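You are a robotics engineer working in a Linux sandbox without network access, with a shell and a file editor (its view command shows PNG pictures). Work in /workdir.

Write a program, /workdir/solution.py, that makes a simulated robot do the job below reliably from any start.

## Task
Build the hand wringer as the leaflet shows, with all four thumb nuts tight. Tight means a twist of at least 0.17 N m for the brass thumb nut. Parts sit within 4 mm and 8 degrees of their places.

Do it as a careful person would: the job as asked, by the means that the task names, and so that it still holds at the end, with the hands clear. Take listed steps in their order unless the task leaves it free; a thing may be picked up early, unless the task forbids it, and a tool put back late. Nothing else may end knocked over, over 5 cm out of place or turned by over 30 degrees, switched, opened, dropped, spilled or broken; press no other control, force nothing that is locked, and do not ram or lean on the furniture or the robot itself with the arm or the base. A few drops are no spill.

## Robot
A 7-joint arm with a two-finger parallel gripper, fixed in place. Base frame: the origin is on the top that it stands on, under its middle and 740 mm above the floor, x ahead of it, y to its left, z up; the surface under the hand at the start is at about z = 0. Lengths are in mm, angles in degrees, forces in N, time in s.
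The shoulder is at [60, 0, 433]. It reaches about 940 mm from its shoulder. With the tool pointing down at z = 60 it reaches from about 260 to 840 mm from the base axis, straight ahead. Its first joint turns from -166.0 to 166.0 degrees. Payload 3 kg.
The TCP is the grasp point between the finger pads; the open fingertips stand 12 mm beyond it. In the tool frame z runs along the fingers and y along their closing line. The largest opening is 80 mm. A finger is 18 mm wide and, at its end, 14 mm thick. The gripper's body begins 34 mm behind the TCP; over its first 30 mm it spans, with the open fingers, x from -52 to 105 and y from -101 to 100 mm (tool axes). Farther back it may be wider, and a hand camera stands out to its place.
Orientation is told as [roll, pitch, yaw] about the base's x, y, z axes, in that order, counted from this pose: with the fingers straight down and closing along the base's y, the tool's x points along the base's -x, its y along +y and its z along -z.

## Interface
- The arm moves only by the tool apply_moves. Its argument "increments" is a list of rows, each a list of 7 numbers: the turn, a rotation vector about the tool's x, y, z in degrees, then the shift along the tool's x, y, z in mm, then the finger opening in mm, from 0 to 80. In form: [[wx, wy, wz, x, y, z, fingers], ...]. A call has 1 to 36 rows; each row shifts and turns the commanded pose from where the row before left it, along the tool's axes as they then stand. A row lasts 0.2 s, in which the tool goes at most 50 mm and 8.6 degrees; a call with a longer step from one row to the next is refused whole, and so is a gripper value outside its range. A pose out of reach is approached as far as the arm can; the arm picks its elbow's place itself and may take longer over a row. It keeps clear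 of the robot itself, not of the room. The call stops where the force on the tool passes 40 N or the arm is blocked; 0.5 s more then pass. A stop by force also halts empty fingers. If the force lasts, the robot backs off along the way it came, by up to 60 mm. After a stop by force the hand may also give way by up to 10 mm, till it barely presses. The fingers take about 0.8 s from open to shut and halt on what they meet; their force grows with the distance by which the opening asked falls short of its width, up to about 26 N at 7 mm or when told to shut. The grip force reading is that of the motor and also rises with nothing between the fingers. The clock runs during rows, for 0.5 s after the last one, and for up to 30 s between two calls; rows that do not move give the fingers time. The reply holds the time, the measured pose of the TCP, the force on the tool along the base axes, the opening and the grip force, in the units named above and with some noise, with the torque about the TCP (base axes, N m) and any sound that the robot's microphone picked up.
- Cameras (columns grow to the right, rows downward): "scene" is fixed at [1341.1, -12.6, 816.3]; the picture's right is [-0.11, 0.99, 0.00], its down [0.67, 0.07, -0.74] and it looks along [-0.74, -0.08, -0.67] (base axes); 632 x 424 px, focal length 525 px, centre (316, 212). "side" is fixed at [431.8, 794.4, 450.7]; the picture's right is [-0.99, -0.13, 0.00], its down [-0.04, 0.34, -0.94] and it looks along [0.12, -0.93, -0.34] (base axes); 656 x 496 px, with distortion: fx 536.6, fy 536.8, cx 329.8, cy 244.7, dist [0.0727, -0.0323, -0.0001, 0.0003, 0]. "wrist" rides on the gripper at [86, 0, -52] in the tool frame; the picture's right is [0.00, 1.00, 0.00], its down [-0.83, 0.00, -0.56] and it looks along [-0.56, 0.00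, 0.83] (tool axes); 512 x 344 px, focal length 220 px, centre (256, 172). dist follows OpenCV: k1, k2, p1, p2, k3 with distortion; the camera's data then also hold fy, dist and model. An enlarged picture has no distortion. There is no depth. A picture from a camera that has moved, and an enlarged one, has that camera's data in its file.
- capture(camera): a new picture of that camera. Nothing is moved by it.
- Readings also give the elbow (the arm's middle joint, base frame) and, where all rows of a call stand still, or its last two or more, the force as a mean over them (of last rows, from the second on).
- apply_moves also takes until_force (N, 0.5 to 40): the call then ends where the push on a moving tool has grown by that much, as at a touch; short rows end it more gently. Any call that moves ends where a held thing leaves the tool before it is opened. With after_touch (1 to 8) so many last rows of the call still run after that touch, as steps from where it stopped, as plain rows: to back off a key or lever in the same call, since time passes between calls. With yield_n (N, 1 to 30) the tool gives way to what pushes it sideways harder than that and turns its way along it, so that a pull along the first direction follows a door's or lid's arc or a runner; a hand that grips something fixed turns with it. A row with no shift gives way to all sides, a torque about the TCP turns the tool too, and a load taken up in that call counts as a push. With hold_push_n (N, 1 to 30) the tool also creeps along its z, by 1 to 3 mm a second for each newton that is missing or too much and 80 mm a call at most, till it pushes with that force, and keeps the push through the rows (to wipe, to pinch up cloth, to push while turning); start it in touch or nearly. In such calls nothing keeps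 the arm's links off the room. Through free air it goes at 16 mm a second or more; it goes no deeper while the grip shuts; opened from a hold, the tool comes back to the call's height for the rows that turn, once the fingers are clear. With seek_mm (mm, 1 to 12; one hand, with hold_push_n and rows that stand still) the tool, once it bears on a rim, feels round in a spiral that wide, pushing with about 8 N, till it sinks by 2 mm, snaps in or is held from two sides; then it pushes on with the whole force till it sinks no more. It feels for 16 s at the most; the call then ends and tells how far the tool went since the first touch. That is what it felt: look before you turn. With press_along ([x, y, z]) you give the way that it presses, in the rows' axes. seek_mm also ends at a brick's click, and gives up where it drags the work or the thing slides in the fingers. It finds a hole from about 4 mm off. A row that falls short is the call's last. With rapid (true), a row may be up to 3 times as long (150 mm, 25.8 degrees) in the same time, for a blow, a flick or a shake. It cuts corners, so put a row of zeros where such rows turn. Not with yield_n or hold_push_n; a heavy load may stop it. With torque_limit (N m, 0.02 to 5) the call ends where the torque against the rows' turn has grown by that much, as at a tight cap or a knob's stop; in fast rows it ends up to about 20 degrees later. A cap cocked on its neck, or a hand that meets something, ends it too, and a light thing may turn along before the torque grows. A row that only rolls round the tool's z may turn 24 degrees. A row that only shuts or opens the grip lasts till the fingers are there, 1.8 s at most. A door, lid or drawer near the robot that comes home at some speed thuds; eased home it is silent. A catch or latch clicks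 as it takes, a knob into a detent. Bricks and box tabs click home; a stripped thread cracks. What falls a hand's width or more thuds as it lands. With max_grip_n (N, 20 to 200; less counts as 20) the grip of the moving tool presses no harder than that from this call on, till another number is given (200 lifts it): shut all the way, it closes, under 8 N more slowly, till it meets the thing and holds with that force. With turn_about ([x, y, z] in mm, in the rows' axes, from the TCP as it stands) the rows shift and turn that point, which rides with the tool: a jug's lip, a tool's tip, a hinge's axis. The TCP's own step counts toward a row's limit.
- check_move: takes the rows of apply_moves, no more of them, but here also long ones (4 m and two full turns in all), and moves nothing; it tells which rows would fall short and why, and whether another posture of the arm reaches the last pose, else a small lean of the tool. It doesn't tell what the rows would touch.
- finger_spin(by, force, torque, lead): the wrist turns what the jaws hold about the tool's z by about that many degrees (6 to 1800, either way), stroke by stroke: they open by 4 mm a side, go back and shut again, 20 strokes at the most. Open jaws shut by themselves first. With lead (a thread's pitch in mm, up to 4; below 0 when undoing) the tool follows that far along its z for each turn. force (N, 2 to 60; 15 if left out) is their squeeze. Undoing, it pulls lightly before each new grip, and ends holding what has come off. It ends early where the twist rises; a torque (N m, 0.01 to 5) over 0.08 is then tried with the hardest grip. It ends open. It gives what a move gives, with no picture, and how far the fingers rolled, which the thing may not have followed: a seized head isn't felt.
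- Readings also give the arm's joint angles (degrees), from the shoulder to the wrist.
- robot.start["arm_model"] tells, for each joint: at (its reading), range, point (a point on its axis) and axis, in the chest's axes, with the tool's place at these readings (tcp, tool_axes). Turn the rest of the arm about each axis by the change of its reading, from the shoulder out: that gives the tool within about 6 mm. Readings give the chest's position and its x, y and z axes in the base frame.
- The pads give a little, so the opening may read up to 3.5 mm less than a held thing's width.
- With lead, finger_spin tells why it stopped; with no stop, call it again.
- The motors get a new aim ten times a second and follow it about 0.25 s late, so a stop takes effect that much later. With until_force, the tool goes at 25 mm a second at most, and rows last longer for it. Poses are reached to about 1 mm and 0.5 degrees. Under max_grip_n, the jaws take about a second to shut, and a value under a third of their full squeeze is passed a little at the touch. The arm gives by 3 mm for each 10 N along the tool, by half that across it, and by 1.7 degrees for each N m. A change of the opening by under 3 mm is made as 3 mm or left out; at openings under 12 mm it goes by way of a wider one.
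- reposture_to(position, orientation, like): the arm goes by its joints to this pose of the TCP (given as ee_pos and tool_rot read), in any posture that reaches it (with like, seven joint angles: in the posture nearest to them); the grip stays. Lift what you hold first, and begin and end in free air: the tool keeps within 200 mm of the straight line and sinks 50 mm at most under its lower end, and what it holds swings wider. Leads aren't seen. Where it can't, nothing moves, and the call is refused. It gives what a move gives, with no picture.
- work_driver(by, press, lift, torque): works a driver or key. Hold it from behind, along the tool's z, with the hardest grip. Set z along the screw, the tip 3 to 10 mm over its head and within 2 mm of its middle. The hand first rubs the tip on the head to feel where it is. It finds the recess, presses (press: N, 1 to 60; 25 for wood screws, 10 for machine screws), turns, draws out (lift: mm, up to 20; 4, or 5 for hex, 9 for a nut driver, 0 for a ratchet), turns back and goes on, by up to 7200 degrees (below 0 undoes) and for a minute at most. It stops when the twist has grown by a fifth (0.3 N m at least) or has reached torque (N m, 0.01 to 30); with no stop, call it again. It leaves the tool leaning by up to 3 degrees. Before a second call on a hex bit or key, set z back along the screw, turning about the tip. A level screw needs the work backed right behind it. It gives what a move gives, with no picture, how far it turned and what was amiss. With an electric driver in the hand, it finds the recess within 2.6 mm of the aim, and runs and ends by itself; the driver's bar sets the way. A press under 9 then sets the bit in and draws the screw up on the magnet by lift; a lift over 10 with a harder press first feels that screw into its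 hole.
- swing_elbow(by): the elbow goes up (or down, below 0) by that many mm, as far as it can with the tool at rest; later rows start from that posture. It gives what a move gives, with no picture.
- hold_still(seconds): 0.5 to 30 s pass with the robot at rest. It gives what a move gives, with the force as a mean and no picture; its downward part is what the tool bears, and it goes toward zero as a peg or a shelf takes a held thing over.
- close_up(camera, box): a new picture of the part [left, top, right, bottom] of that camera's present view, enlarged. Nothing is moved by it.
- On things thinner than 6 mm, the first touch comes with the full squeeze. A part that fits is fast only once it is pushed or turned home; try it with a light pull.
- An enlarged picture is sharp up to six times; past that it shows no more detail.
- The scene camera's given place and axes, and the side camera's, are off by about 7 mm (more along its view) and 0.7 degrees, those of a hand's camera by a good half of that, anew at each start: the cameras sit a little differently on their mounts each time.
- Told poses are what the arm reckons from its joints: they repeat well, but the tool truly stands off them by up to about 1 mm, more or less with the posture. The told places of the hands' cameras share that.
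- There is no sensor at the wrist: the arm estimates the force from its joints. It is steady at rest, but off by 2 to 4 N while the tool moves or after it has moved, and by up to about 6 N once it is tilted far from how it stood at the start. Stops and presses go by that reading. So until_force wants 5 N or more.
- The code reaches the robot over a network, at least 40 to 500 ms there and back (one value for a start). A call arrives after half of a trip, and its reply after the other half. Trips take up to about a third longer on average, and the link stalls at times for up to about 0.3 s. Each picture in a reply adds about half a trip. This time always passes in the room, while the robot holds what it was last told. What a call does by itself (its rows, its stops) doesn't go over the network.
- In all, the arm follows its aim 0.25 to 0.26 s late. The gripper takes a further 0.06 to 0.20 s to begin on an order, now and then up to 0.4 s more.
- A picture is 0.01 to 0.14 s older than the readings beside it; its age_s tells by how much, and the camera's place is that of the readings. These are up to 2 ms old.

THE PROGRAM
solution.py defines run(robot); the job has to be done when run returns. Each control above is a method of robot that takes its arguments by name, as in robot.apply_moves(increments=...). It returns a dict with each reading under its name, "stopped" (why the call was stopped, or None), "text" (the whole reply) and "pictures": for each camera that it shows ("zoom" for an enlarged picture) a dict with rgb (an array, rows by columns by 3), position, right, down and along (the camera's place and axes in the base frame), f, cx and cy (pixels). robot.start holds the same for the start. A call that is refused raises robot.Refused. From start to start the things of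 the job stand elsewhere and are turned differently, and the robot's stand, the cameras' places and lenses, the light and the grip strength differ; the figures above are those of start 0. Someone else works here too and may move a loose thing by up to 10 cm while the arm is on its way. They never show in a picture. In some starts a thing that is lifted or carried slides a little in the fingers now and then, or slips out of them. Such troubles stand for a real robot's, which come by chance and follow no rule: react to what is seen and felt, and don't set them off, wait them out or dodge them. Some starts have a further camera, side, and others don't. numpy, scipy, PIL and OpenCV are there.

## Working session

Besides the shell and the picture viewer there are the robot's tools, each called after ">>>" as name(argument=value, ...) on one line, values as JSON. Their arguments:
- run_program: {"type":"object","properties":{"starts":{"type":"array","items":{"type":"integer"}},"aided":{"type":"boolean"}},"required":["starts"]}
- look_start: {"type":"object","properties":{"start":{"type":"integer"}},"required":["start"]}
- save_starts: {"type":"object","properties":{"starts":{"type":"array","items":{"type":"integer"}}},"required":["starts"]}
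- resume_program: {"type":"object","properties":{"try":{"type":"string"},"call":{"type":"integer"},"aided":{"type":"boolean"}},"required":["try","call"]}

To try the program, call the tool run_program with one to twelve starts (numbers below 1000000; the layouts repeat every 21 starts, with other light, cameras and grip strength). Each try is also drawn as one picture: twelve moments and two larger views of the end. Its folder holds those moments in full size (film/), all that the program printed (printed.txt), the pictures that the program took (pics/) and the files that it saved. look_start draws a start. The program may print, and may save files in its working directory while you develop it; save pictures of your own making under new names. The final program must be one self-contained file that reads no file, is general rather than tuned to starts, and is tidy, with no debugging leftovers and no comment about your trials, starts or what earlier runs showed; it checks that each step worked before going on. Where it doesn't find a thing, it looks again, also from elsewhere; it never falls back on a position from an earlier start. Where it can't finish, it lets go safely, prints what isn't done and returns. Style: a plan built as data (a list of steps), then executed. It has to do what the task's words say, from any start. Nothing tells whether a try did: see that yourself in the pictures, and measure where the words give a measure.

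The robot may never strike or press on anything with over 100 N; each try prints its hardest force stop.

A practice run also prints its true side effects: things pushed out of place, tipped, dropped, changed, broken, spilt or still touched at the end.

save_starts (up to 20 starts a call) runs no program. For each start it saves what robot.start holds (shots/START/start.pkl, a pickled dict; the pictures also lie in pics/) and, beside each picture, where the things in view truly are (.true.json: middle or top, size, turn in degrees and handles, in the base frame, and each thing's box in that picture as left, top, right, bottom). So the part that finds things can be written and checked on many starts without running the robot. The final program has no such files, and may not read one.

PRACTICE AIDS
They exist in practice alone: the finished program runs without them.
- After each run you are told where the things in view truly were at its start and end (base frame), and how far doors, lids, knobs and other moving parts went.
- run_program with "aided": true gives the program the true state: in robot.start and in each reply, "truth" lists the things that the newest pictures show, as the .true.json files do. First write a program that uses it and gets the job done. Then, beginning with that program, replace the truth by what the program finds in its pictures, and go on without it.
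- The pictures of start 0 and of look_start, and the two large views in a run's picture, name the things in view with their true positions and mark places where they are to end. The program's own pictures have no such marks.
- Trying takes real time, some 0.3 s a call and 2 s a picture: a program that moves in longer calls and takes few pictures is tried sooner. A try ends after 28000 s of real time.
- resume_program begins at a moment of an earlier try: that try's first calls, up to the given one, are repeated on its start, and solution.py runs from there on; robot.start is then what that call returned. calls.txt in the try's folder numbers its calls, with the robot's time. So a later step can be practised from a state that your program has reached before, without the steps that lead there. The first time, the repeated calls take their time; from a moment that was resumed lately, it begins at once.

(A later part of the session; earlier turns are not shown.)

```bash
cd /workdir; cat src/70_job.py
```

```text
# ---------------------------------------------------------------- doing the job

TRIES = 12
TIGHT = 0.185  # N m: the twist that a nut has to stand
LEAD, STROKE = 1.0, 255.0


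class Job:
    """load is what the jaws hold, bench the outline of the used part of the table, drawn how far the rack has come."""

    def __init__(self, robot):
        self.robot, self.arm = robot, Arm(robot)
        self.scene = Scene(self.arm, [Thing(STAND, np.eye(4))])
        self.eyes, self.planner = Eyes(robot, self.arm, self.scene), Planner(self.arm, self.scene)
        self.load, self.bench, self.drawn = None, None, 0.0
        self.built, self.trouble = {}, None

    # ------------------------------------------------------------ moving

    def check(self, stopped):
        """Raises a setback if the last move was stopped, or if the load has left the jaws."""
        if self.load and self.arm.width < self.load.grip.width - 6:
            thing, self.load = self.load.thing, None
            self.forget([thing], self.arm.tool)
            raise Setback(f"the {thing.kind.name} has slipped out of the jaws")
        if self.load:
            self.load.thing.place = self.arm.tool @ self.load.in_hand
        if stopped:
            raise Setback(f"the arm was stopped: {stopped}")

    def move(self, tool, mm=15.0):
        self.check(self.arm.slide(tool, mm))

    def feel(self, tool, mm=5.0, force=10.0):
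        """Moves slowly toward a pose till it touches something; tells how far it is left from the pose."""
        left = apart(self.arm.tool, tool)[0]
        while True:
            before, stopped = left, self.arm.slide(tool, mm, until_force=force)
            self.check(None)
            left = apart(self.arm.tool, tool)[0]
            if not stopped or left < 1.5 or left > before - 1.5:
                return left

    def travel(self, joints):
        arm = self.arm
        route = None if joints is None else self.scene.route(joints, arm.width, self.load)
        if route is None:
            raise Setback("there is no free way for the arm")
        up, down = route
        for posture in up:
            self.move(arm.forward(posture)[0])
        self.check(arm.swing(down[0]))
        for posture in down[1:]:
            if self.scene.clearance(posture, arm.width, self.load) > 9:
                self.move(arm.forward(posture)[0], 12)
            elif self.feel(arm.forward(posture)[0], force=15) > 4:
                raise Setback("something is in the arm's way")

    def face(self, points, distance, skip=(), unlike=(), pitch=20):
        """Brings the camera to where it sees the points, with the tool turned otherwise than in the poses unlike."""
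        for farther in (0, 50, 100, 160):
            postures = [joints for joints in self.eyes.viewpoints(points, distance + farther, skip, self.load, pitch)
                        if all(apart(self.arm.forward(joints)[0], tool)[1] > 70 for tool in unlike)]
            for joints in postures[:3]:
                if self.scene.route(joints, self.arm.width, self.load):
                    return self.travel(joints)
        raise Setback("the camera can't be brought there")

    # ------------------------------------------------------------ looking round

    def look_over(self):
        """Finds the frame and the leaflet, moving the arm out of the picture if need be."""
        arm, picture = self.arm, self.robot.start["pictures"]["scene"]
        for share in (1.0, 0.55, 0.8, None):
            frame, leaflet = overview(picture)
            if leaflet is not None:
                self.scene.things += [Thing(FRAME, frame), Thing(LEAFLET, leaflet)]
                return
            if share:
                self.move(shifted(arm.tool, (315 - arm.tool[2, 3]) * Z))
                target = (arm.tool if frame is None else frame)[:3, 3] * (share, share, 0)
                target *= max(1, 330 / np.linalg.norm(target))
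                joints = arm.posture(pose(target + 315 * Z, arm.tool[:3, :3]))
                if joints is not None:
                    self.check(arm.swing(joints))
                picture = self.robot.capture(camera="scene")["pictures"]["scene"]
        raise Setback("the frame and the leaflet are not to be seen")

    def find_frame(self, spread, turn):
        frame = self.scene.frame
        for distance in (380, 440, 330):
            self.face(carry(frame.place, FRAME.shape.corners), distance, [frame])
            view = self.eyes.picture()
            self.eyes.learn_table(view)
            score, place = self.eyes.locate(frame, spread, turn, view)
            if score > FOUND:
                self.scene.move_frame(place)
                return view
            spread, turn = 130, 45
        raise Setback("the frame is not to be seen")

    def orient(self):
        """Finds the frame, the leaflet and how the camera sits on the hand."""
        scene, eyes = self.scene, self.eyes
        scene.things[1:] = []
        self.look_over()
        leaflet, before = scene.all_of(LEAFLET)[0], scene.frame.place
        behind = (inverse(before) @ self.arm.tool)[1, 3] - 120
        if behind > 0:
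            self.move(shifted(self.arm.tool, -behind * before[:3, 1]))
        views = [self.find_frame(45, 6)]
        leaflet.place = scene.frame.place @ inverse(before) @ leaflet.place
        for side, count in ((1, 4), (-1, 2)):
            cheek, taken = carry(scene.frame.place, grid((0, 25, 0), 25) + (side * 112, 0, 130)), []
            with contextlib.suppress(Setback):
                for _ in range(count):
                    self.face(cheek, 150, [scene.frame], taken)
                    taken.append(self.arm.tool)
                    views.append(eyes.picture())
        if len(views) < 4 or eyes.calibrate(views) < FOUND:
            raise Setback("the views of the frame don't agree")
        self.face(carry(leaflet.place, grid((230, 20, 0), 20) - 20 * Y), 380)
        score, place = eyes.locate(leaflet, 25, 5, eyes.picture())
        if score > FOUND:
            leaflet.place = place

    def missing(self):
        """The kinds of which the plan needs more than are known."""
        wanted = collections.Counter(step.kind for step in PLAN)
        return [kind for kind, count in wanted.items() if len(self.scene.all_of(kind)) < count]

    def forget(self, things, place):
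        """Strikes things off the scene, to be looked for from this place outward."""
        self.scene.things = [thing for thing in self.scene.things if thing not in things]
        self.trouble = place[:3, 3] * (1, 1, 0)

    def examine(self, kind, point):
        """Looks at a point from up to three sides, and adds the thing to the scene if it lies there."""
        scene, tools, views, span = self.scene, [], [], 0.5 * kind.size + 22
        with contextlib.suppress(Setback):
            for _ in range(3):
                self.face(point + grid((span / 2, span / 2, 0), span / 4), 215 + 0.4 * kind.size, unlike=tools, pitch=0)
                tools.append(self.arm.tool)
                view = self.eyes.picture(point + grid((1, 1, 1), 1) * (span, span, 20))
                views.append(self.eyes.expect(Thing(kind, pose(point)), view))
        room = len(views) > 1 and carve(kind, views, point, scene)
        score, place = fit_tumbled(kind, views, *room, scene) if room else (0, None)
        if score > (SURE if kind.size > 100 else FOUND):
            crossed = [t for t in scene.things if t.kind is not RACK and kind.shape.gap(t.kind.shape, inverse(place) @ t.place, 0) < -3]
            if all(t.kind.grips and t.seat is None for t in crossed):
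                self.forget(crossed, place)
                scene.add(Thing(kind, settled(kind, place)))

    def find_anew(self, thing):
        """Looks how a thing has come to lie."""
        self.forget([thing], thing.place)
        self.examine(thing.kind, carry(thing.place, thing.kind.shape.middle))
        self.survey()

    def call_roll(self, view, unchecked):
        """Looks again at the unchecked parts in a view that lie near the place of trouble or don't show their colour."""
        for thing in [thing for thing in self.scene.strewn() if thing in unchecked]:
            core = carry(thing.place, thing.kind.shape.core)
            view.cover(self.eyes.bodies(thing))
            if view.shows(core).mean() < 0.8 or apart(thing.place, view.camera)[0] > 450:
                continue
            unchecked.remove(thing)
            if np.linalg.norm(core - self.trouble, axis=1).min() < 60 or view.at(view.likeness(thing.kind.colour), core).mean() < 0.5:
                score, thing.place = self.eyes.locate(thing, 10, 15)
                if score < SURE:
                    self.scene.things.remove(thing)
        view.cover(self.eyes.bodies())

    def retrieve(self, view, tried):
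        """Examines the points of a view at which a lost thing may lie, but for those tried."""
        suspects = [(kind, point) for kind in self.missing() for point in self.eyes.suspects(view, kind)]
        for kind, point in sorted(suspects, key=lambda suspect: np.linalg.norm(suspect[1] - self.trouble)):
            if kind in self.missing() and all(np.linalg.norm(point - other) > 18 for other in tried[kind]):
                tried[kind].append(point)
                self.examine(kind, point)
        return np.zeros((0, 3))

    def survey(self):
        """Looks over the bench, from the place of trouble outward, till all parts are known or it has been everywhere."""
        scene, eyes, first = self.scene, self.eyes, self.bench is None
        tried, unchecked = collections.defaultdict(list), scene.strewn()
        points = carry(scene.frame.place, grid((690, 300, 0), 30) + (0, -60, 8 if first else 18))
        points = points[(np.linalg.norm((points - self.arm.points[0])[:, :2], axis=1) < 900) & (points[:, 0] > 120)]
        x, y, _ = carry(inverse(scene.all_of(LEAFLET)[0].place), points).T
        points = points[(np.abs(x) > 220) | (y < -5)]
        points = points[in_sight(points, np.array([600, 0, 5000]), eyes.bodies()[1:]) if first else scene.distance(points) > 2]
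        seed = scene.frame.place[:3, 3] if self.trouble is None else self.trouble
        weights, leads = np.exp(-np.linalg.norm(points - seed, axis=1) / 160), np.zeros(len(points), bool)
        near = np.linalg.norm(points[:, None] - points, axis=2) < 110
        for look in range(16):
            if look and not self.missing():
                break
            patch = near[np.argmax(near @ (weights * np.where(leads, 100, 1)))]
            unseen = patch & (first | (weights > 0.1 * weights[patch].max()))
            weights[patch] *= 0.2
            leads[patch] = False
            try:
                self.face(points[unseen], 340)
            except Setback:
                weights[patch] *= 0.01
                continue
            view = eyes.picture()
            view.gauge(eyes.table, eyes.bodies()[1:])
            view.cover(eyes.bodies())
            self.trouble = seed
            if not first:
                self.call_roll(view, unchecked)
            doubts = eyes.spot(view, self.missing) if first else self.retrieve(view, tried)
            doubted = np.linalg.norm(points[:, None] - doubts[::5], axis=2).min(1, initial=99) < 45
            seen = view.inside(view.project(points), 20) & (np.linalg.norm(points - view.camera[:3, 3], axis=1) < 500)
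            for shift in grid((12, 12, 0), 12)[::2]:
                seen &= view.shows(points + shift)
            weights[seen & ~doubted] *= 0.01
            leads |= doubted
        self.trouble = None
        if first:
            corners = [carry(thing.place, thing.kind.shape.corners) for thing in scene.things[1:]]
            self.bench = ConvexHull(np.vstack([[np.zeros(3)], *corners])[:, :2]).equations

    # ------------------------------------------------------------ taking and laying down

    def go_over(self, thing, joints, opening):
        """Brings the hand over a thing and takes a close look at it; tells how far off it was, in mm and degrees."""
        if self.scene.clearance(self.arm.joints, opening) > 5:
            self.arm.jaws(opening)
        self.travel(joints)
        score, place = self.eyes.locate(thing, 8, 12)
        if score < FOUND:
            self.forget([thing], thing.place)
            raise Setback(f"the {thing.kind.name} is no longer where it lay")
        if not thing.kind.period and abs(place[2, 2]) > 0.99:
            place = pose(place[:3, 3], thing.place[:3, :3])
        off = apart(thing.place, place)
        self.scene.move(thing, place)
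        return off

    def reach_for(self, take):
        """Brings the open jaws round a thing."""
        arm, thing = self.arm, take.thing
        distance, angle = self.go_over(thing, take.joints, take.opening)
        if distance > 15:
            raise Setback(f"the {thing.kind.name} has been moved")
        if distance > 2.5 or angle > 3:
            take = self.planner.take(thing, take.grip)
            if take is None:
                raise Setback(f"the {thing.kind.name} has to be taken another way")
        tool = thing.place @ take.grip.tool
        if abs(take.opening - arm.opening) > 1:
            arm.jaws(take.opening)
        self.move(between(tool, tool @ standoff(thing.kind), 0.6), 10)
        if self.feel(tool) > 3:
            self.trouble = tool[:3, 3]
            raise Setback(f"something is in the way of the jaws at the {thing.kind.name}")

    def grasp(self, take):
        arm, thing, grip = self.arm, take.thing, take.grip
        with self.planner.trying(take):
            self.reach_for(take)
            arm.jaws(0)
            if not -5 < arm.width - grip.width < 2:
                self.trouble = arm.tool[:3, 3]
                arm.jaws(take.opening)
                raise Setback(f"the jaws have not closed on the {thing.kind.name}")
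        in_hand = inverse(grip.tool)
        in_hand[[0, 2], 3] = (inverse(arm.tool) @ thing.place)[[0, 2], 3]
        self.load = Load(thing, in_hand, grip, thing.place)

    def lift(self):
        if self.feel(shifted(self.arm.tool, LIFT * Z), force=25) > 4:
            raise Setback(f"the {self.load.thing.kind.name} is caught")

    def let_go(self, place):
        self.load.thing.place, width, self.load = place, self.load.grip.width, None
        self.arm.jaws(width + 5)

    def withdraw(self, kind):
        """Draws the open jaws back from a thing on the table."""
        self.feel(self.arm.tool @ pose((0, 0, -20)), force=15)
        self.move(self.arm.tool @ standoff(kind) @ pose((0, 0, 20)))

    def lay_down(self, place):
        """Lays the load at a place; if it has slid so that the hand has no room there, as if it had not slid."""
        thing, grip = self.load.thing, self.load.grip
        tool = place @ inverse(self.load.in_hand)
        if not self.planner.follow([shifted(tool, LIFT * Z), tool], grip.width + 5, [thing]):
            tool = place @ grip.tool
        if max(np.array(apart(self.arm.tool, tool)) - (LIFT, 0)) > 5:
            above, joints = shifted(tool, LIFT * Z), self.arm.posture(tool)
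            self.travel(self.arm.posture(above) if joints is None else self.arm.solve(above, joints))
        if self.feel(shifted(tool, 6 * Z), 2.5, 7) < 1.5:
            self.feel(shifted(tool, -Z), 1, 7)
        self.let_go(place)
        self.withdraw(thing.kind)

    def turn_over(self, tools, place):
        """Lays the held tray over its far end; from then on it is to be laid at the place."""
        self.travel(self.arm.posture(tools[0]))
        short = self.feel(tools[1], 3, 7)
        grip = self.load.grip.swivelled(self.load.grip.swivel)
        self.load = Load(self.load.thing, inverse(grip.tool), grip, place)
        for tool in tools[2:]:
            self.move(shifted(tool, short * Z), 8)

    def lay_aside(self, thing):
        take = self.planner.any_take(thing)
        place = take and self.planner.spot(take, self.bench)
        if place is None:
            return False
        self.grasp(take)
        self.lift()
        if take.grip.swivel:
            self.turn_over(self.planner.turnover(take), place)
        self.lay_down(place)
        if take.grip.face:
            self.find_anew(thing)
        return True

    def nudge(self, thing):
        """Slides a hemmed-in thing to where it can be taken; tells whether there is a way to."""
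        nudge = self.planner.nudge(thing)
        if nudge is None:
            return False
        if self.go_over(thing, nudge.joints, nudge.opening)[0] < 3:
            self.arm.jaws(nudge.opening)
            self.feel(shifted(nudge.tool, 6 * Z))
            self.feel(shifted(nudge.tool, -6 * Z), 1, 6)
            self.arm.drag(nudge.shift)
            thing.place = shifted(thing.place, nudge.shift)
            self.feel(shifted(self.arm.tool, 6 * Z), force=15)
            self.withdraw(thing.kind)
            self.find_anew(thing)
        return True

    def haul(self, take, distance):
        """Draws the rack along by its top roller."""
        self.grasp(take)
        start, origin, way = self.arm.tool, self.load.origin, self.scene.riders()[0].place[:3, 1]
        self.feel(shifted(start, distance * way), force=18)
        gone = (self.arm.tool - start)[:3, 3] @ way
        self.let_go(origin)
        self.scene.move(take.thing, shifted(origin, gone * way))
        self.drawn += gone
        self.withdraw(TOP_ROLLER)

    def make_room(self, step):
        """Moves things till the step's part can be taken, and returns how to take it."""
        planner = self.planner
        for turn in range(12):
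            if turn < 6 and (thing := planner.astray()) and self.lay_aside(thing):
                continue
            if step.kind in ROLLERS and (haul := planner.haul(step, self.drawn)) and haul[1]:
                self.haul(*haul)
                continue
            if take := planner.ways(step):
                return take
            thing = planner.in_the_way(step, self.drawn)
            if not (thing and self.lay_aside(thing)) and not any(self.nudge(t) for t in self.scene.strewn() if t.kind is step.kind):
                break
        for thing in self.scene.loose(step.kind):
            self.forget([thing], thing.place)
        planner.failed.clear()
        raise Setback(f"the arm can't get at the {step.kind.name}")

    # ------------------------------------------------------------ building in

    def sight_frame(self, step, spread):
        """Measures the frame round the step's seat."""
        score, frame = self.eyes.frame_near(step.seat[0], 45 + step.kind.size / 2, spread)
        if score < FOUND:
            self.find_frame(130, 45)
            raise Setback("the frame is no longer where it stood")
        self.scene.move_frame(frame)

    def sight_load(self, spread):
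        """Measures how the held part sits in the jaws."""
        load = self.load
        score, in_hand = self.eyes.in_hand(load, spread)
        if score < LIKELY:
            raise Setback(f"the {load.thing.kind.name} doesn't sit in the jaws as it should")
        load.in_hand, load.thing.place = in_hand, self.arm.tool @ in_hand

    def build_in(self, step):
        arm, load = self.arm, self.load
        put = min(self.planner.puts(step, load.grip, [load.thing]), default=None,
                  key=lambda put: put.cost + 0.03 * abs(put.joints[6] - arm.joints[6]))
        if put is None:
            raise Setback(f"the {step.kind.name} can't be built in with this grip")

        def tool_at(height):
            return self.planner.over_seat(step, put.turn, height) @ unrolled(step.kind, load.grip) @ inverse(load.in_hand)

        def short():
            return (arm.tool - tool_at(step.release))[2, 3]

        def sight_load(spread):
            self.sight_load(spread)
            joints = arm.solve(tool_at(step.release), put.joints)
            if joints is None or self.planner.beside(without=[load.thing]).scene.clearance(joints, load.grip.width) < -0.5:
                load.tries = 0
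                raise Setback(f"the {step.kind.name} has slid in the jaws")

        self.travel(put.joints)
        if step.aside:
            frame = self.scene.frame
            self.move(max(shifted(arm.tool, step.aside * frame.place[:3, 1]), arm.tool,
                          key=lambda tool: self.eyes.share_seen(carry(frame.place, FRAME.shape.skin[::5]), tool, [frame], load)))
        sight_load(6)
        self.sight_frame(step, 6)
        self.move(tool_at(clear_height(step.kind) - 3), 10)
        if self.feel(tool_at(step.entry + 7)) > 3:
            raise Setback(f"the {step.kind.name} has met something over its seat")
        sight_load(2)
        if step.kind is not BOARD:
            self.sight_frame(step, 2)
        arm.aim = arm.tool  # so that the arm makes up for what it lags behind its aim
        self.move(tool_at(step.entry + 3), 6)
        if self.feel(tool_at(max(step.entry - 6, step.release)), 1, 12) < 1.5:
            self.feel(tool_at(step.release), 4, 12)
        if short() > step.slack / 2:
            arm.seek()
            self.feel(shifted(arm.tool, -max(0, short()) * Z), 4, 12)
        if short() > step.slack:
            raise Setback(f"the {step.kind.name} doesn't go into its seat")
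        self.built[step], load.thing.seat = load.thing, flat(*step.seat, put.turn)
        self.let_go(self.scene.frame.place @ load.thing.seat)
        self.rise()

    def inspect(self, step, thing, least=SURE):
        """Whether a part sits in its seat and fits with the least score, by the clearest of up to three views."""
        tools, sightings = [], []
        for _ in range(3):
            self.face(carry(thing.place, thing.kind.shape.skin[::7]), 60 + max(90, thing.kind.size), [thing], tools)
            tools.append(self.arm.tool)
            self.sight_frame(step, 3)
            sightings.append(self.eyes.seated(thing))
            score, distance, angle = max(sightings)
            if score > least and distance < step.play and angle < 7:
                return True
        return False

    def has_fallen_in(self, step):
        """Whether a part that was lost near its seat lies in it."""
        thing = Thing(step.kind, self.scene.frame.place @ flat(*step.seat), flat(*step.seat))
        if step.kind in self.missing() and self.trouble is not None and np.linalg.norm((self.trouble - thing.place[:3, 3])[:2]) < 60:
            self.scene.things.append(thing)
            try:
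                if self.inspect(step, thing, least=CERTAIN):
                    self.built[step] = thing
            finally:
                if step not in self.built:
                    self.scene.things.remove(thing)
        return step in self.built

    def fit(self, step):
        """Builds in the step's part, and makes sure that it sits in its place."""
        if step not in self.built and not self.load:
            if self.has_fallen_in(step):
                return
            if step.kind in self.missing() or self.trouble is not None:
                self.survey()
            if not self.scene.loose(step.kind):
                raise Lost(f"the {step.kind.name} is nowhere to be seen")
            self.grasp(self.make_room(step))
            self.lift()
            self.load.tries = 1
        if self.load:
            self.build_in(step)
        thing = self.built[step]
        if not self.inspect(step, thing):
            self.forget([self.built.pop(step)], thing.place)
            raise Setback(f"the {step.kind.name} doesn't sit in its seat")

    def tighten(self, step):
        """Runs a nut down its thread till the pads slip on it, and tries its twist."""
        arm, nut, grip = self.arm, self.built[step], NUT.grips[0]
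        put = min(self.planner.puts(step, grip, [nut]), default=None, key=lambda put: put.cost + 0.1 * abs(put.joints[6] - arm.mid_roll))
        if put is None:
            raise Setback("the jaws can't get at the nut")
        opening = grip.width + 10
        arm.jaws(opening)
        self.travel(put.joints)
        self.sight_frame(step, 6)
        if self.feel(self.planner.over_seat(step, put.turn, step.seat[2] - step.thread / 2) @ grip.tool, 3) > 2:
            raise Setback("something is in the way of the jaws at the nut")
        self.check(arm.roll((arm.mid_roll - STROKE / 2 - put.joints[6], opening)))
        start, needed, tight = arm.aim, int(360 * (step.thread / LEAD + 1) / STROKE), False
        for stroke in range(needed + 4):
            self.check(arm.roll((STROKE, 0), (-STROKE, opening)))
            if stroke >= needed:
                tight = arm.resists(TIGHT)
                self.check(arm.roll((yaw_of(inverse(arm.aim) @ start), opening)))
                if tight:
                    break
        self.check(arm.roll((STROKE / 2, 0), wait=False))  # jaws that shut as they turn give the last bit of twist
        arm.jaws(opening)
        nut.seat[2, 3] = step.seat[2] - step.thread
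        self.scene.move_frame(self.scene.frame.place)
        self.rise()
        if not tight or not self.inspect(step._replace(play=2.5), nut):
            raise Setback("the nut is not yet tight")

    # ------------------------------------------------------------ setbacks

    def rise(self):
        """Lifts the hand straight up, gently at first."""
        self.feel(shifted(self.arm.tool, 25 * Z), force=15)
        self.move(shifted(self.arm.tool, max(0, 200 - self.arm.tool[2, 3]) * Z))

    def recover(self):
        """Brings the hand clear after a setback; a load that has no tries left is laid back, to be taken anew."""
        if self.arm.tool[2, 3] < 250:
            self.feel(shifted(self.arm.tool, 25 * Z), force=15)
        if self.load and self.load.tries:
            self.load.tries -= 1
        elif self.load:
            self.planner.failed.append(self.load.origin @ self.load.grip.tool)
            self.lay_down(self.load.origin)

    def persist(self, action, *arguments):
        """Does something, beginning anew after each setback; tells whether it got done."""
        used = 0
        while used < TRIES:
            try:
                if used:
                    self.recover()
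                action(*arguments)
                return True
            except Setback as setback:
                print(f"Setback: {setback}.")
                used += setback.tries
        return False

    def finish(self):
        """Lays what the jaws still hold back, or else down where it is, and takes the hand clear."""
        if self.load:
            with contextlib.suppress(Setback):
                self.lay_down(self.load.origin)
        if self.load:
            self.feel(shifted(self.arm.tool, -self.arm.tool[2, 3] * Z), 3, 7)
            self.let_go(self.load.thing.place)
        self.move(shifted(self.arm.tool, max(0, 280 - self.arm.tool[2, 3]) * Z))


def run(robot):
    job, todo = Job(robot), list(PLAN)
    if job.persist(job.orient):
        while todo and job.persist(job.fit, todo[0]) and (not todo[0].thread or job.persist(job.tighten, todo[0])):
            todo.pop(0)
    job.persist(job.finish)
    print("Not done: " + "; ".join(map(str, todo)) if todo else "The wringer is built.")
```

```bash
cd /workdir; cat src/50_eyes.py
```

```text
# ---------------------------------------------------------------- finding things

FOUND = 0.4  # the score from which a fit counts
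LIKELY = 0.3  # the same, for a thing that is known to be there
SURE = 0.55  # the same, for a thing that may be anywhere
CERTAIN = 0.65  # the same, for a thing that is taken as found on the strength of one picture
LYING = (3, 3, 0.7, 0.2, 0.2, 5)  # how far a thing that lies flat may be off its guessed place, in mm and degrees
SEATED = (2, 2, 3, 2, 2, 3)
HELD = (0.7, 0.4, 0.4, 0.5, 0.7, 0.7)
SLID = (3, 0.4, 3, 0.7, 5, 0.7)


def blobs(mask):
    """The pixels of each patch of a mask, the largest first."""
    count, labels = cv2.connectedComponents(cv2.morphologyEx(mask.astype(np.uint8), cv2.MORPH_OPEN, np.ones((3, 3))))
    return sorted((np.argwhere(labels == k)[:, ::-1] for k in range(1, count)), key=len, reverse=True)


def fits(shape, views, guesses, shifts, step, sigma, pivot=np.eye(4), count=5):
    """Scores and places of a shape that lies at one of the guesses, moved by one of the shifts.

    sigma tells how it may then still move, about pivot in its own frame. Further views may be a little off the first.
    """
    def to_camera(x, k):
        return shifted(intos[k] @ guess @ pivot @ twist(x) @ back, np.r_[x[4 + 2 * k:6 + 2 * k], 0] if k else 0)

    intos, back = [inverse(view.camera) for view in views], inverse(pivot)
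    yield 0.0, guesses[0]
    for guess in search(shape, views, guesses, shifts, step, count):
        x, share = adjust(shape, views, to_camera, np.r_[sigma, [0.5, 0.5] * (len(views) - 1)], 2.5 * step)
        place = guess @ pivot @ twist(x) @ back
        core = carry(place, shape.core)
        colours = np.concatenate([view.at(view.fill, core[view.shows(core)]) for view in views])
        yield share * min(1.0, 0.5 + (colours.mean() if len(colours) else 0.5)), place


def best_fit(shape, view, *arguments):
    return max(fits(shape, [view], *arguments), key=lambda fit: fit[0])


def fit_along(kind, view, fit, sigma, pivot):
    """A fit, or a clearly better one farther along a long part, whose sides fit wherever it lies along them."""
    if not kind.grips or kind.size < 60:
        return fit
    shifts = grid([100], 2) * fit[1][:3, np.ptp(kind.shape.corners, axis=0).argmax()]
    farther = best_fit(kind.shape, view, [fit[1]], shifts, 2, sigma, pivot)
    return farther if farther[0] > max(fit[0] + 0.15, SURE) else fit


def fit_lying(kind, view, place, spread, turn, sigma=LYING):
    """Fits a thing that has kept its tilt, up to spread mm and turn degrees off the place."""
    step, upright = max(1.0, kind.size / 70, spread / 20), abs(place[2, 2]) > 0.99
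    turns = grid([min(turn, kind.period / 2) if upright else turn], np.degrees(3 * step / kind.size))[:, 0]
    guesses = [turned(place, angle * Z, carry(place, kind.shape.middle)) for angle in turns]
    pivot = pose(turn=place[:3, :3].T)
    return fit_along(kind, view, best_fit(kind.shape, view, guesses, grid((spread, spread, 0), step), step, sigma, pivot), sigma, pivot)


def carve(kind, views, point, scene):
    """Where the room is that a kind's colour takes up near a point in all the views, and its longest direction; or None."""
    reach, votes = 0.6 * kind.size + 15, []
    points = point + grid((reach, reach, max(36, 0.6 * reach)), max(1.5, kind.size / 60))
    points = points[(points[:, 2] > 0) & (sum(view.at(view.fill, points) > 0.5 for view in views) > 1)]
    for view in views:
        known = view.at(scene.look_alikes(view, kind), points) | ~view.shows(points)
        votes.append(np.where(known, 0.1, view.at(view.fill, points) + 0.03))
    weights = np.prod(votes, 0)
    if (weights > 0.05).sum() < 10:
        return None
    for _ in range(5):
        near = weights * np.exp(-(np.linalg.norm(points - point, axis=1) / (0.7 * kind.size)) ** 4)
        point = np.average(points, 0, near)
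    return point, np.linalg.eigh(np.cov(points.T, aweights=near))[1][:, -1]


def fit_tumbled(kind, views, point, axis, scene):
    """Fits a thing that lies in any attitude at about this point, or along this axis if it is long."""
    def doubt(place):
        """The toll for a place in which the thing would float, stick in another or be hidden for the most part."""
        misfit = max(scene.gap(shape, place), -scene.gap(shape, place, scene.strewn() + scene.riders()))
        shown = max(view.shows(carry(place, shape.core)).mean() for view in views)
        return 0.06 * np.clip(misfit - 1, 0, 4) + max(0, 0.6 - shown)

    def best(guesses):
        sigma = (4, 4, 4, 10 if kind.flip else 0.01, 10, 10 if kind.period else 0.01)
        return max(((score - doubt(place), place) for score, place in fits(shape, views, guesses, shifts, step, sigma, pivot, 14)),
                   key=lambda fit: fit[0])

    shape, step, pivot = kind.shape, max(1.5, kind.size / 50), pose(kind.shape.middle)
    if kind.size > 100:
        ends = np.degrees([(np.arctan2(a * axis[1], a * axis[0]), -np.arcsin(a * axis[2])) for a in SIDES])
        turns = [spin(yaw * Z) @ spin(tilt * Y) @ spin(roll * X) for end in ends[:1 + (kind.period == 360)]
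                 for yaw, tilt in end + grid((3, 3), 3) for roll in grid([min(kind.flip / 2, 90)], 22.5)[:, 0]]
        shifts = grid((8 * step, 2 * step, 3 * step), step) @ np.array([axis, np.cross(Z, axis), Z])
    else:
        yaws = np.arange(0, 360, 15 if kind.size < 50 else 10)
        turns = [spin(yaw * Z) for yaw in yaws[yaws <= kind.period]]
        turns += [turn @ spin(180 * X) for turn in turns if kind.flip == 360]
        turns += [spin(yaw * Z) @ spin(tilt * spin(way * Z) @ X) for yaw in yaws
                  for tilt in np.arange(30, min(kind.flip / 2, 150) + 1, 30) for way in range(0, kind.period or 1, 30)]
        shifts = grid((4 * step, 4 * step, 2 * step), step)
    guesses = [pose(point - step * Z, turn) @ inverse(pivot) for turn in turns]
    guesses = [shifted(guess, max(0, step - carry(guess, shape.hull)[:, 2].min()) * Z) for guess in guesses]
    score, place = best(guesses)
    if kind is TRAY:  # upturned, it shows no edges that it would not show upright
        score_over, over = best([turned(place, 180 * place[:3, 0], carry(place, shape.middle))])
        return (score_over, over) if score_over > score + 0.18 else (score, place)
    return score, place


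def settled(kind, place):
    """The place of a thing, set right where it all but lies on a face on the table or in the rack."""
    shape, face = kind.shape, np.abs(place[2, :3]).argmax()
    up = place[:3, face] * np.sign(place[2, face])
    level = turned(place, np.degrees(np.cross(up, Z)), carry(place, shape.middle))
    for drop in (carry(level, shape.hull)[:, 2].min(), *[level[2, 3] - kind.rest] * bool(kind.rest)):
        if np.abs(carry(shifted(level, -drop * Z) - place, shape.hull)).max() < 2.5:
            return shifted(level, -drop * Z)
    return place


def overview(picture):
    """The places of the frame and of the leaflet in a picture of the whole bench; None for one that is not found.

    Seen from before the leaflet, the frame's x points to the right.
    """
    view = View(picture)
    view.table = np.median(view.hues, (0, 1))
    view.cover([(STAND.shape, np.eye(4)), (shoulder_shape(), np.eye(4))])
    view.fill = view.likeness(GREEN)
    for blob in blobs(view.fill > 0.5)[:2]:
        guess = flat(*view.on_level(blob.mean(0), 30)[:2])
        score, frame = fit_lying(FRAME, view, guess, 50, 90, (8, 8, 5, 0.3, 0.3, 4))
        if score > FOUND:
            break
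    else:
        return None, None
    light, window = np.ascontiguousarray(view.hues[..., 2]), np.ones((int(view.f / 45) | 1,) * 2, np.uint8)
    around = grid((200, 100, 0), 25)
    table = np.median(view.sample(light, view.project(carry(frame, around[np.abs(around[:, 0]) > 140]))[None]))
    paper = cv2.morphologyEx(light, cv2.MORPH_CLOSE, window)
    view.fill = cv2.blur(((paper > table + 0.2) & (paper - cv2.erode(light, window) > 0.25)).astype(np.float32), window.shape)
    guesses = [frame @ flat(0, 0, 0, side) @ flat(0, 200, 0, yaw) for side in (0, 180) for yaw in range(-40, 41, 4)]
    score, leaflet = best_fit(LEAFLET.shape, view, guesses, grid((300, 300, 0), 12), 12, (10, 10, 5, 0.5, 0.5, 4))
    if (inverse(frame) @ leaflet)[1, 3] < 0:
        frame = frame @ flat(0, 0, 0, 180)
    if score < SURE or FRAME.shape.gap(LEAFLET.shape, inverse(frame) @ leaflet, 20) < 10:
        return levelled(frame, 0), None
    return levelled(frame, 0), levelled(frame, 0) @ levelled(inverse(frame) @ leaflet, 0)


class Eyes:
    """The camera on the hand: lens is its told pose in the tool's frame, mount the correction to it."""

    def __init__(self, robot, arm, scene):
        self.robot, self.arm, self.scene = robot, arm, scene
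        self.wide = View(robot.start["pictures"]["wrist"])
        self.lens, self.mount = inverse(arm.tool) @ self.wide.told, np.eye(4)
        self.table = None

    def picture(self, points=None):
        """A new picture, enlarged to the points if there are any."""
        self.arm.settle()
        if points is None:
            return View(self.robot.capture(camera="wrist")["pictures"]["wrist"], self.mount)
        size = self.wide.size
        pixels = np.clip(self.wide.pixels(carry(inverse(self.arm.tool @ self.lens @ self.mount), points)), 0, size)
        half = np.clip((np.ptp(pixels, axis=0) / size).max(), 0.17, 1) * size / 2
        middle = np.clip((pixels.min(0) + pixels.max(0)) / 2, half, size - half)
        reply = self.robot.close_up(camera="wrist", box=np.r_[middle - half, middle + half].tolist())
        return View(reply["pictures"]["zoom"], self.mount)

    def bodies(self, *skip):
        """All that can hide something from the camera."""
        fingers = (hand_shape(round(self.arm.width), False), self.arm.tool)
        return [fingers] + [(thing.kind.shape, thing.place) for thing in self.scene.things if thing not in skip]

    def expect(self, thing, view):
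        """Prepares a view for fitting the thing."""
        if view.table is None:
            view.gauge(self.table, [(thing.kind.shape, thing.place), *self.bodies()[1:]])
        view.fill = view.likeness(thing.kind.colour)
        view.cover(self.bodies(thing))
        return view

    def close_view(self, thing, margin):
        """A new picture of a thing and a margin round it, prepared for fitting the thing."""
        corners = thing.kind.shape.corners
        return self.expect(thing, self.picture(carry(thing.place, corners + margin * np.sign(corners - corners.mean(0)))))

    def share_seen(self, points, tool, skip, load):
        """How much of the points the camera would see with the tool at a pose."""
        camera = tool @ self.lens @ self.mount
        bodies = [(hand_shape(round(self.arm.width), False), tool)] + self.bodies(*skip, load and load.thing)[1:]
        if load:
            bodies.append((load.thing.kind.shape, tool @ load.in_hand))
        inside = self.wide.inside(self.wide.pixels(carry(inverse(camera), points)), 10)
        return (inside & in_sight(points, camera[:3, 3], bodies)).mean()

    def viewpoints(self, points, distance, skip, load, best_pitch):
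        """Postures that show the points from this distance, the best first; with a load, the camera may look past it."""
        camera, target, found = self.lens @ self.mount, (points.min(0) + points.max(0)) / 2, []
        bearing = np.degrees(np.arctan2(*(target - self.arm.points[0])[1::-1]))
        for pitch, turn, aside in itertools.product((20, 0, 35, -15), range(0, 360, 30), (0, 0.6, -0.6) if load else (0,)):
            axes = spin((bearing + turn) * Z) @ DOWN @ spin(pitch * Y)
            eye = target - distance * axes @ camera[:3, :3] @ unit(Z + aside * X)
            tool = pose(eye - axes @ camera[:3, 3], axes)
            wrist = carry(inverse(self.scene.frame.place) @ tool, WRIST)
            joints = self.arm.posture(tool) if tool[2, 3] > 125 and wrist[1] < SHELF else None
            if joints is None or not self.arm.at_ease(joints) or self.scene.clearance(joints, self.arm.width, load) < 22:
                continue
            cost = abs(pitch - best_pitch) / 200 + np.abs(joints - self.arm.joints).sum() / 2000
            found.append((cost - self.share_seen(points, tool, skip, load), joints))
        return [joints for _, joints in sorted(found, key=lambda pair: pair[0])]

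    def learn_table(self, view):
        """Takes the table's hues from around the frame."""
        around = grid((200, 130, 0), 10)
        pixels = view.project(carry(self.scene.frame.place, around[(np.abs(around) > (150, 95, 0)).any(1)]))
        self.table = np.median(view.sample(view.hues, pixels[view.inside(pixels)][None])[0], 0)

    def calibrate(self, views):
        """Finds the camera's mount and the frame's place from several views of the frame; tells how well they fit."""
        def to_camera(x, k):
            return inverse(views[k].camera @ twist(x[:6])) @ frame @ twist(x[6:])

        def misses(x):
            return np.concatenate([x / sigma] + [0.3 * (views[k].pixels(carry(to_camera(x, k), points)) - pixels).ravel()
                                                 for k, points, pixels in sightings])

        frame, sigma, sightings = self.scene.frame.place, np.array([5, 5, 5, 0.6, 0.6, 0.6, 10, 10, 0.1, 0.02, 0.02, 3]), []
        for k, view in enumerate(views):
            view.gauge(self.table, [])
            view.fill = view.likeness(GREEN)
            score, place = best_fit(FRAME.shape, view, [frame], grid((18, 18, 12), 2), 2, (5, 5, 5, 1, 1, 1.5))
            points, pixels, _ = view.outline(FRAME.shape, inverse(view.camera) @ place)
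            if score > FOUND:
                sightings.append((k, points[::20], pixels[::20]))
        rough = least_squares(misses, np.zeros(12), loss="soft_l1").x
        x, share = adjust(FRAME.shape, views, lambda x, k: to_camera(rough + x, k), sigma, 1.5)
        self.mount = self.mount @ twist((rough + x)[:6])
        self.scene.move_frame(levelled(frame @ twist((rough + x)[6:]), 0))
        return share

    def locate(self, thing, spread, turn, view=None):
        """Looks for a thing near its place; returns the score and the place, with the height and the tilt as they were."""
        view = self.expect(thing, view) if view else self.close_view(thing, spread + 2)
        score, place = fit_lying(thing.kind, view, thing.place, spread, turn)
        before, after = (carry(T, thing.kind.shape.middle) for T in (thing.place, place))
        yaw = yaw_of(place @ inverse(thing.place))
        return score, shifted(turned(thing.place, yaw * Z, before), (after - before) * (1, 1, 0))

    def identify(self, kinds, overall, blob):
        """The best score for one of these kinds at a blob of a picture, and the thing if it lies there in full view."""
        patches = [overall.on_level(blob, kind.rest + 8) for kind in kinds]
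        middles = [(points.min(0) + points.max(0)) / 2 for points in patches]
        span, size = np.ptp(patches[0], axis=0).max() / 2, max(kind.size for kind in kinds)
        view = self.picture(middles[0] + grid((1, 1, 0), 1) * (span + 0.25 * size + 6))
        fits = [(*self.locate(Thing(kind, flat(x, y, kind.rest)), max(8, 0.2 * kind.size, span - 0.4 * kind.size), 180, view), kind)
                for kind, (x, y, _) in zip(kinds, middles)]
        score, place, kind = max(fits, key=lambda fit: fit[0])
        clear = self.scene.gap(kind.shape, place, self.scene.all_of(RACK), table=False) > -2
        whole = view.shows(carry(place, kind.shape.skin)).mean() > 0.8
        return score * clear, Thing(kind, place) if score > CERTAIN and clear and whole else None

    def spot(self, view, missing):
        """Adds the missing things that lie in a view as they were laid out; returns the points that stay in doubt."""
        doubts = [np.zeros((0, 3))]
        for colour in (BLUE, WOOD, PALE, GREEN, RED, BRASS, BLACK):
            mask = view.likeness(colour) > 0.5
            while kinds := [kind for kind in missing() if kind.colour is colour]:
                view.cover(self.bodies())
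                for shape, place in self.bodies()[1:]:
                    mask &= ~view.silhouette(shape, place, 1)
                blob = next(iter(blobs(mask)), None)
                if blob is None:
                    break
                mask[blob[:, 1], blob[:, 0]] = False
                points, size = view.on_level(blob, kinds[0].rest + 8), kinds[0].size
                width, length = sorted(cv2.minAreaRect(points[:, :2].astype(np.float32))[1])
                ragged = size > 100 and len(blob) < 0.45 * np.prod(cv2.minAreaRect(blob.astype(np.float32))[1])
                if ragged or not (7 < width < 100 and 0.25 * size < length < 1.3 * size + 50) or view.shows(points).mean() < 0.6:
                    continue
                whole = view.inside(blob, 3).all() and np.linalg.norm(points - view.camera[:3, 3], axis=1).min() < 560
                score, thing = self.identify(kinds, view, blob) if whole else (FOUND, None)
                if thing:
                    self.scene.add(thing)
                elif score > LIKELY:
                    doubts.append(points)
        view.cover(self.bodies())
        return np.vstack(doubts)

    def suspects(self, view, kind):
        """The points at which a lost thing may lie: where a view shows its colour, and not on a known thing."""
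        eye = view.camera[:3, 3]
        for blob in blobs((view.likeness(kind.colour) > 0.5) & ~self.scene.look_alikes(view, kind)):
            ray = unit(view.on_level(blob.mean(0), 0) - eye)
            points = eye + np.arange(20, 620, 3)[:, None] * ray
            hits = points[self.scene.distance(points) < 0]
            if len(hits) and in_sight(hits[:1], eye, self.bodies()[:1])[0]:
                sides = np.sort(cv2.minAreaRect(blob.astype(np.float32))[1]) + 1
                width, length = sides * carry(inverse(view.camera), hits[0])[2] / view.f
                if width > 7 and 0.4 * kind.size < length < 1.4 * kind.size + 20 and len(blob) > 0.4 * sides.prod():
                    yield hits[0] - 12 * ray

    def in_hand(self, load, spread):
        """Fits the held part, which may have slid and swung between the jaws; returns the score and its pose in them.

        A picture hardly tells how far off the part is: unless it has clearly slid, it keeps its distance.
        """
        view = self.close_view(load.thing, spread + 2)
        shape, size, tool = load.thing.kind.shape, load.thing.kind.size, view.told @ inverse(self.lens)
        step, pivot, into = max(0.8, size / 160), inverse(load.in_hand), inverse(view.camera) @ tool
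        swings = grid([2.5 * spread * min(1, 60 / size)], np.degrees(3 * step / size))[:, 0]
        guesses = [tool @ twist((0, 0, 0, 0, angle, 0)) @ load.in_hand for angle in swings]
        stayed = best_fit(shape, view, [tool @ load.in_hand], np.zeros((1, 3)), step, HELD, pivot)
        slid = best_fit(shape, view, guesses, grid((spread, 0, spread), step) @ tool[:3, :3].T, step, SLID, pivot)
        slid = fit_along(load.thing.kind, view, slid, SLID, pivot)
        score, motion = stayed[0], inverse(tool) @ stayed[1] @ pivot
        if slid[0] > stayed[0] + 0.04:
            score, motion = slid[0], inverse(tool) @ slid[1] @ pivot
            start = np.r_[motion[:3, 3], spin_of(motion)]
            motion = twist(adjust(shape, [view], lambda x, _: into @ twist(x) @ load.in_hand, SLID, 0, start)[0])
        middle = carry(load.in_hand, shape.corners.mean(0))
        shift, ray = carry(motion, middle) - middle, unit(carry(motion, middle) - inverse(into)[:3, 3])
        if np.linalg.norm(np.cross(shift, ray)) < 1.3 and abs(shift @ ray) < 5.5:
            motion = shifted(motion, -0.9 * (shift @ ray) * ray)
        return score, motion @ load.in_hand

    def frame_near(self, x, span, spread):
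        """Fits the frame by its piece round x, as it shows from here; returns the score and its place."""
        frame, skin = self.scene.frame, FRAME.shape.skin
        view = self.expect(frame, self.picture(carry(frame.place, skin[np.abs(skin[:, 0] - x) < span] * (1.05, 1.05, 1))))
        return best_fit(FRAME.shape, view, [levelled(frame.place, 0)], grid((spread, spread, 0), 1), 1, (2, 2, 1, 0.1, 0.1, 0.3))

    def seated(self, thing):
        """Fits a part that is in its seat or a little over it; returns the score and how far it is off, in mm and degrees.

        Up to 2 mm along the line of sight are put down to the picture.
        """
        view = self.close_view(thing, 16)
        score, place = best_fit(thing.kind.shape, view, [shifted(thing.place, 4 * Z)], grid((7, 7, 7), 1), 1, SEATED)
        ray = unit((place - view.camera)[:3, 3])
        return score, *apart(thing.place, shifted(place, np.clip((thing.place - place)[:3, 3] @ ray, -2, 2) * ray))
```

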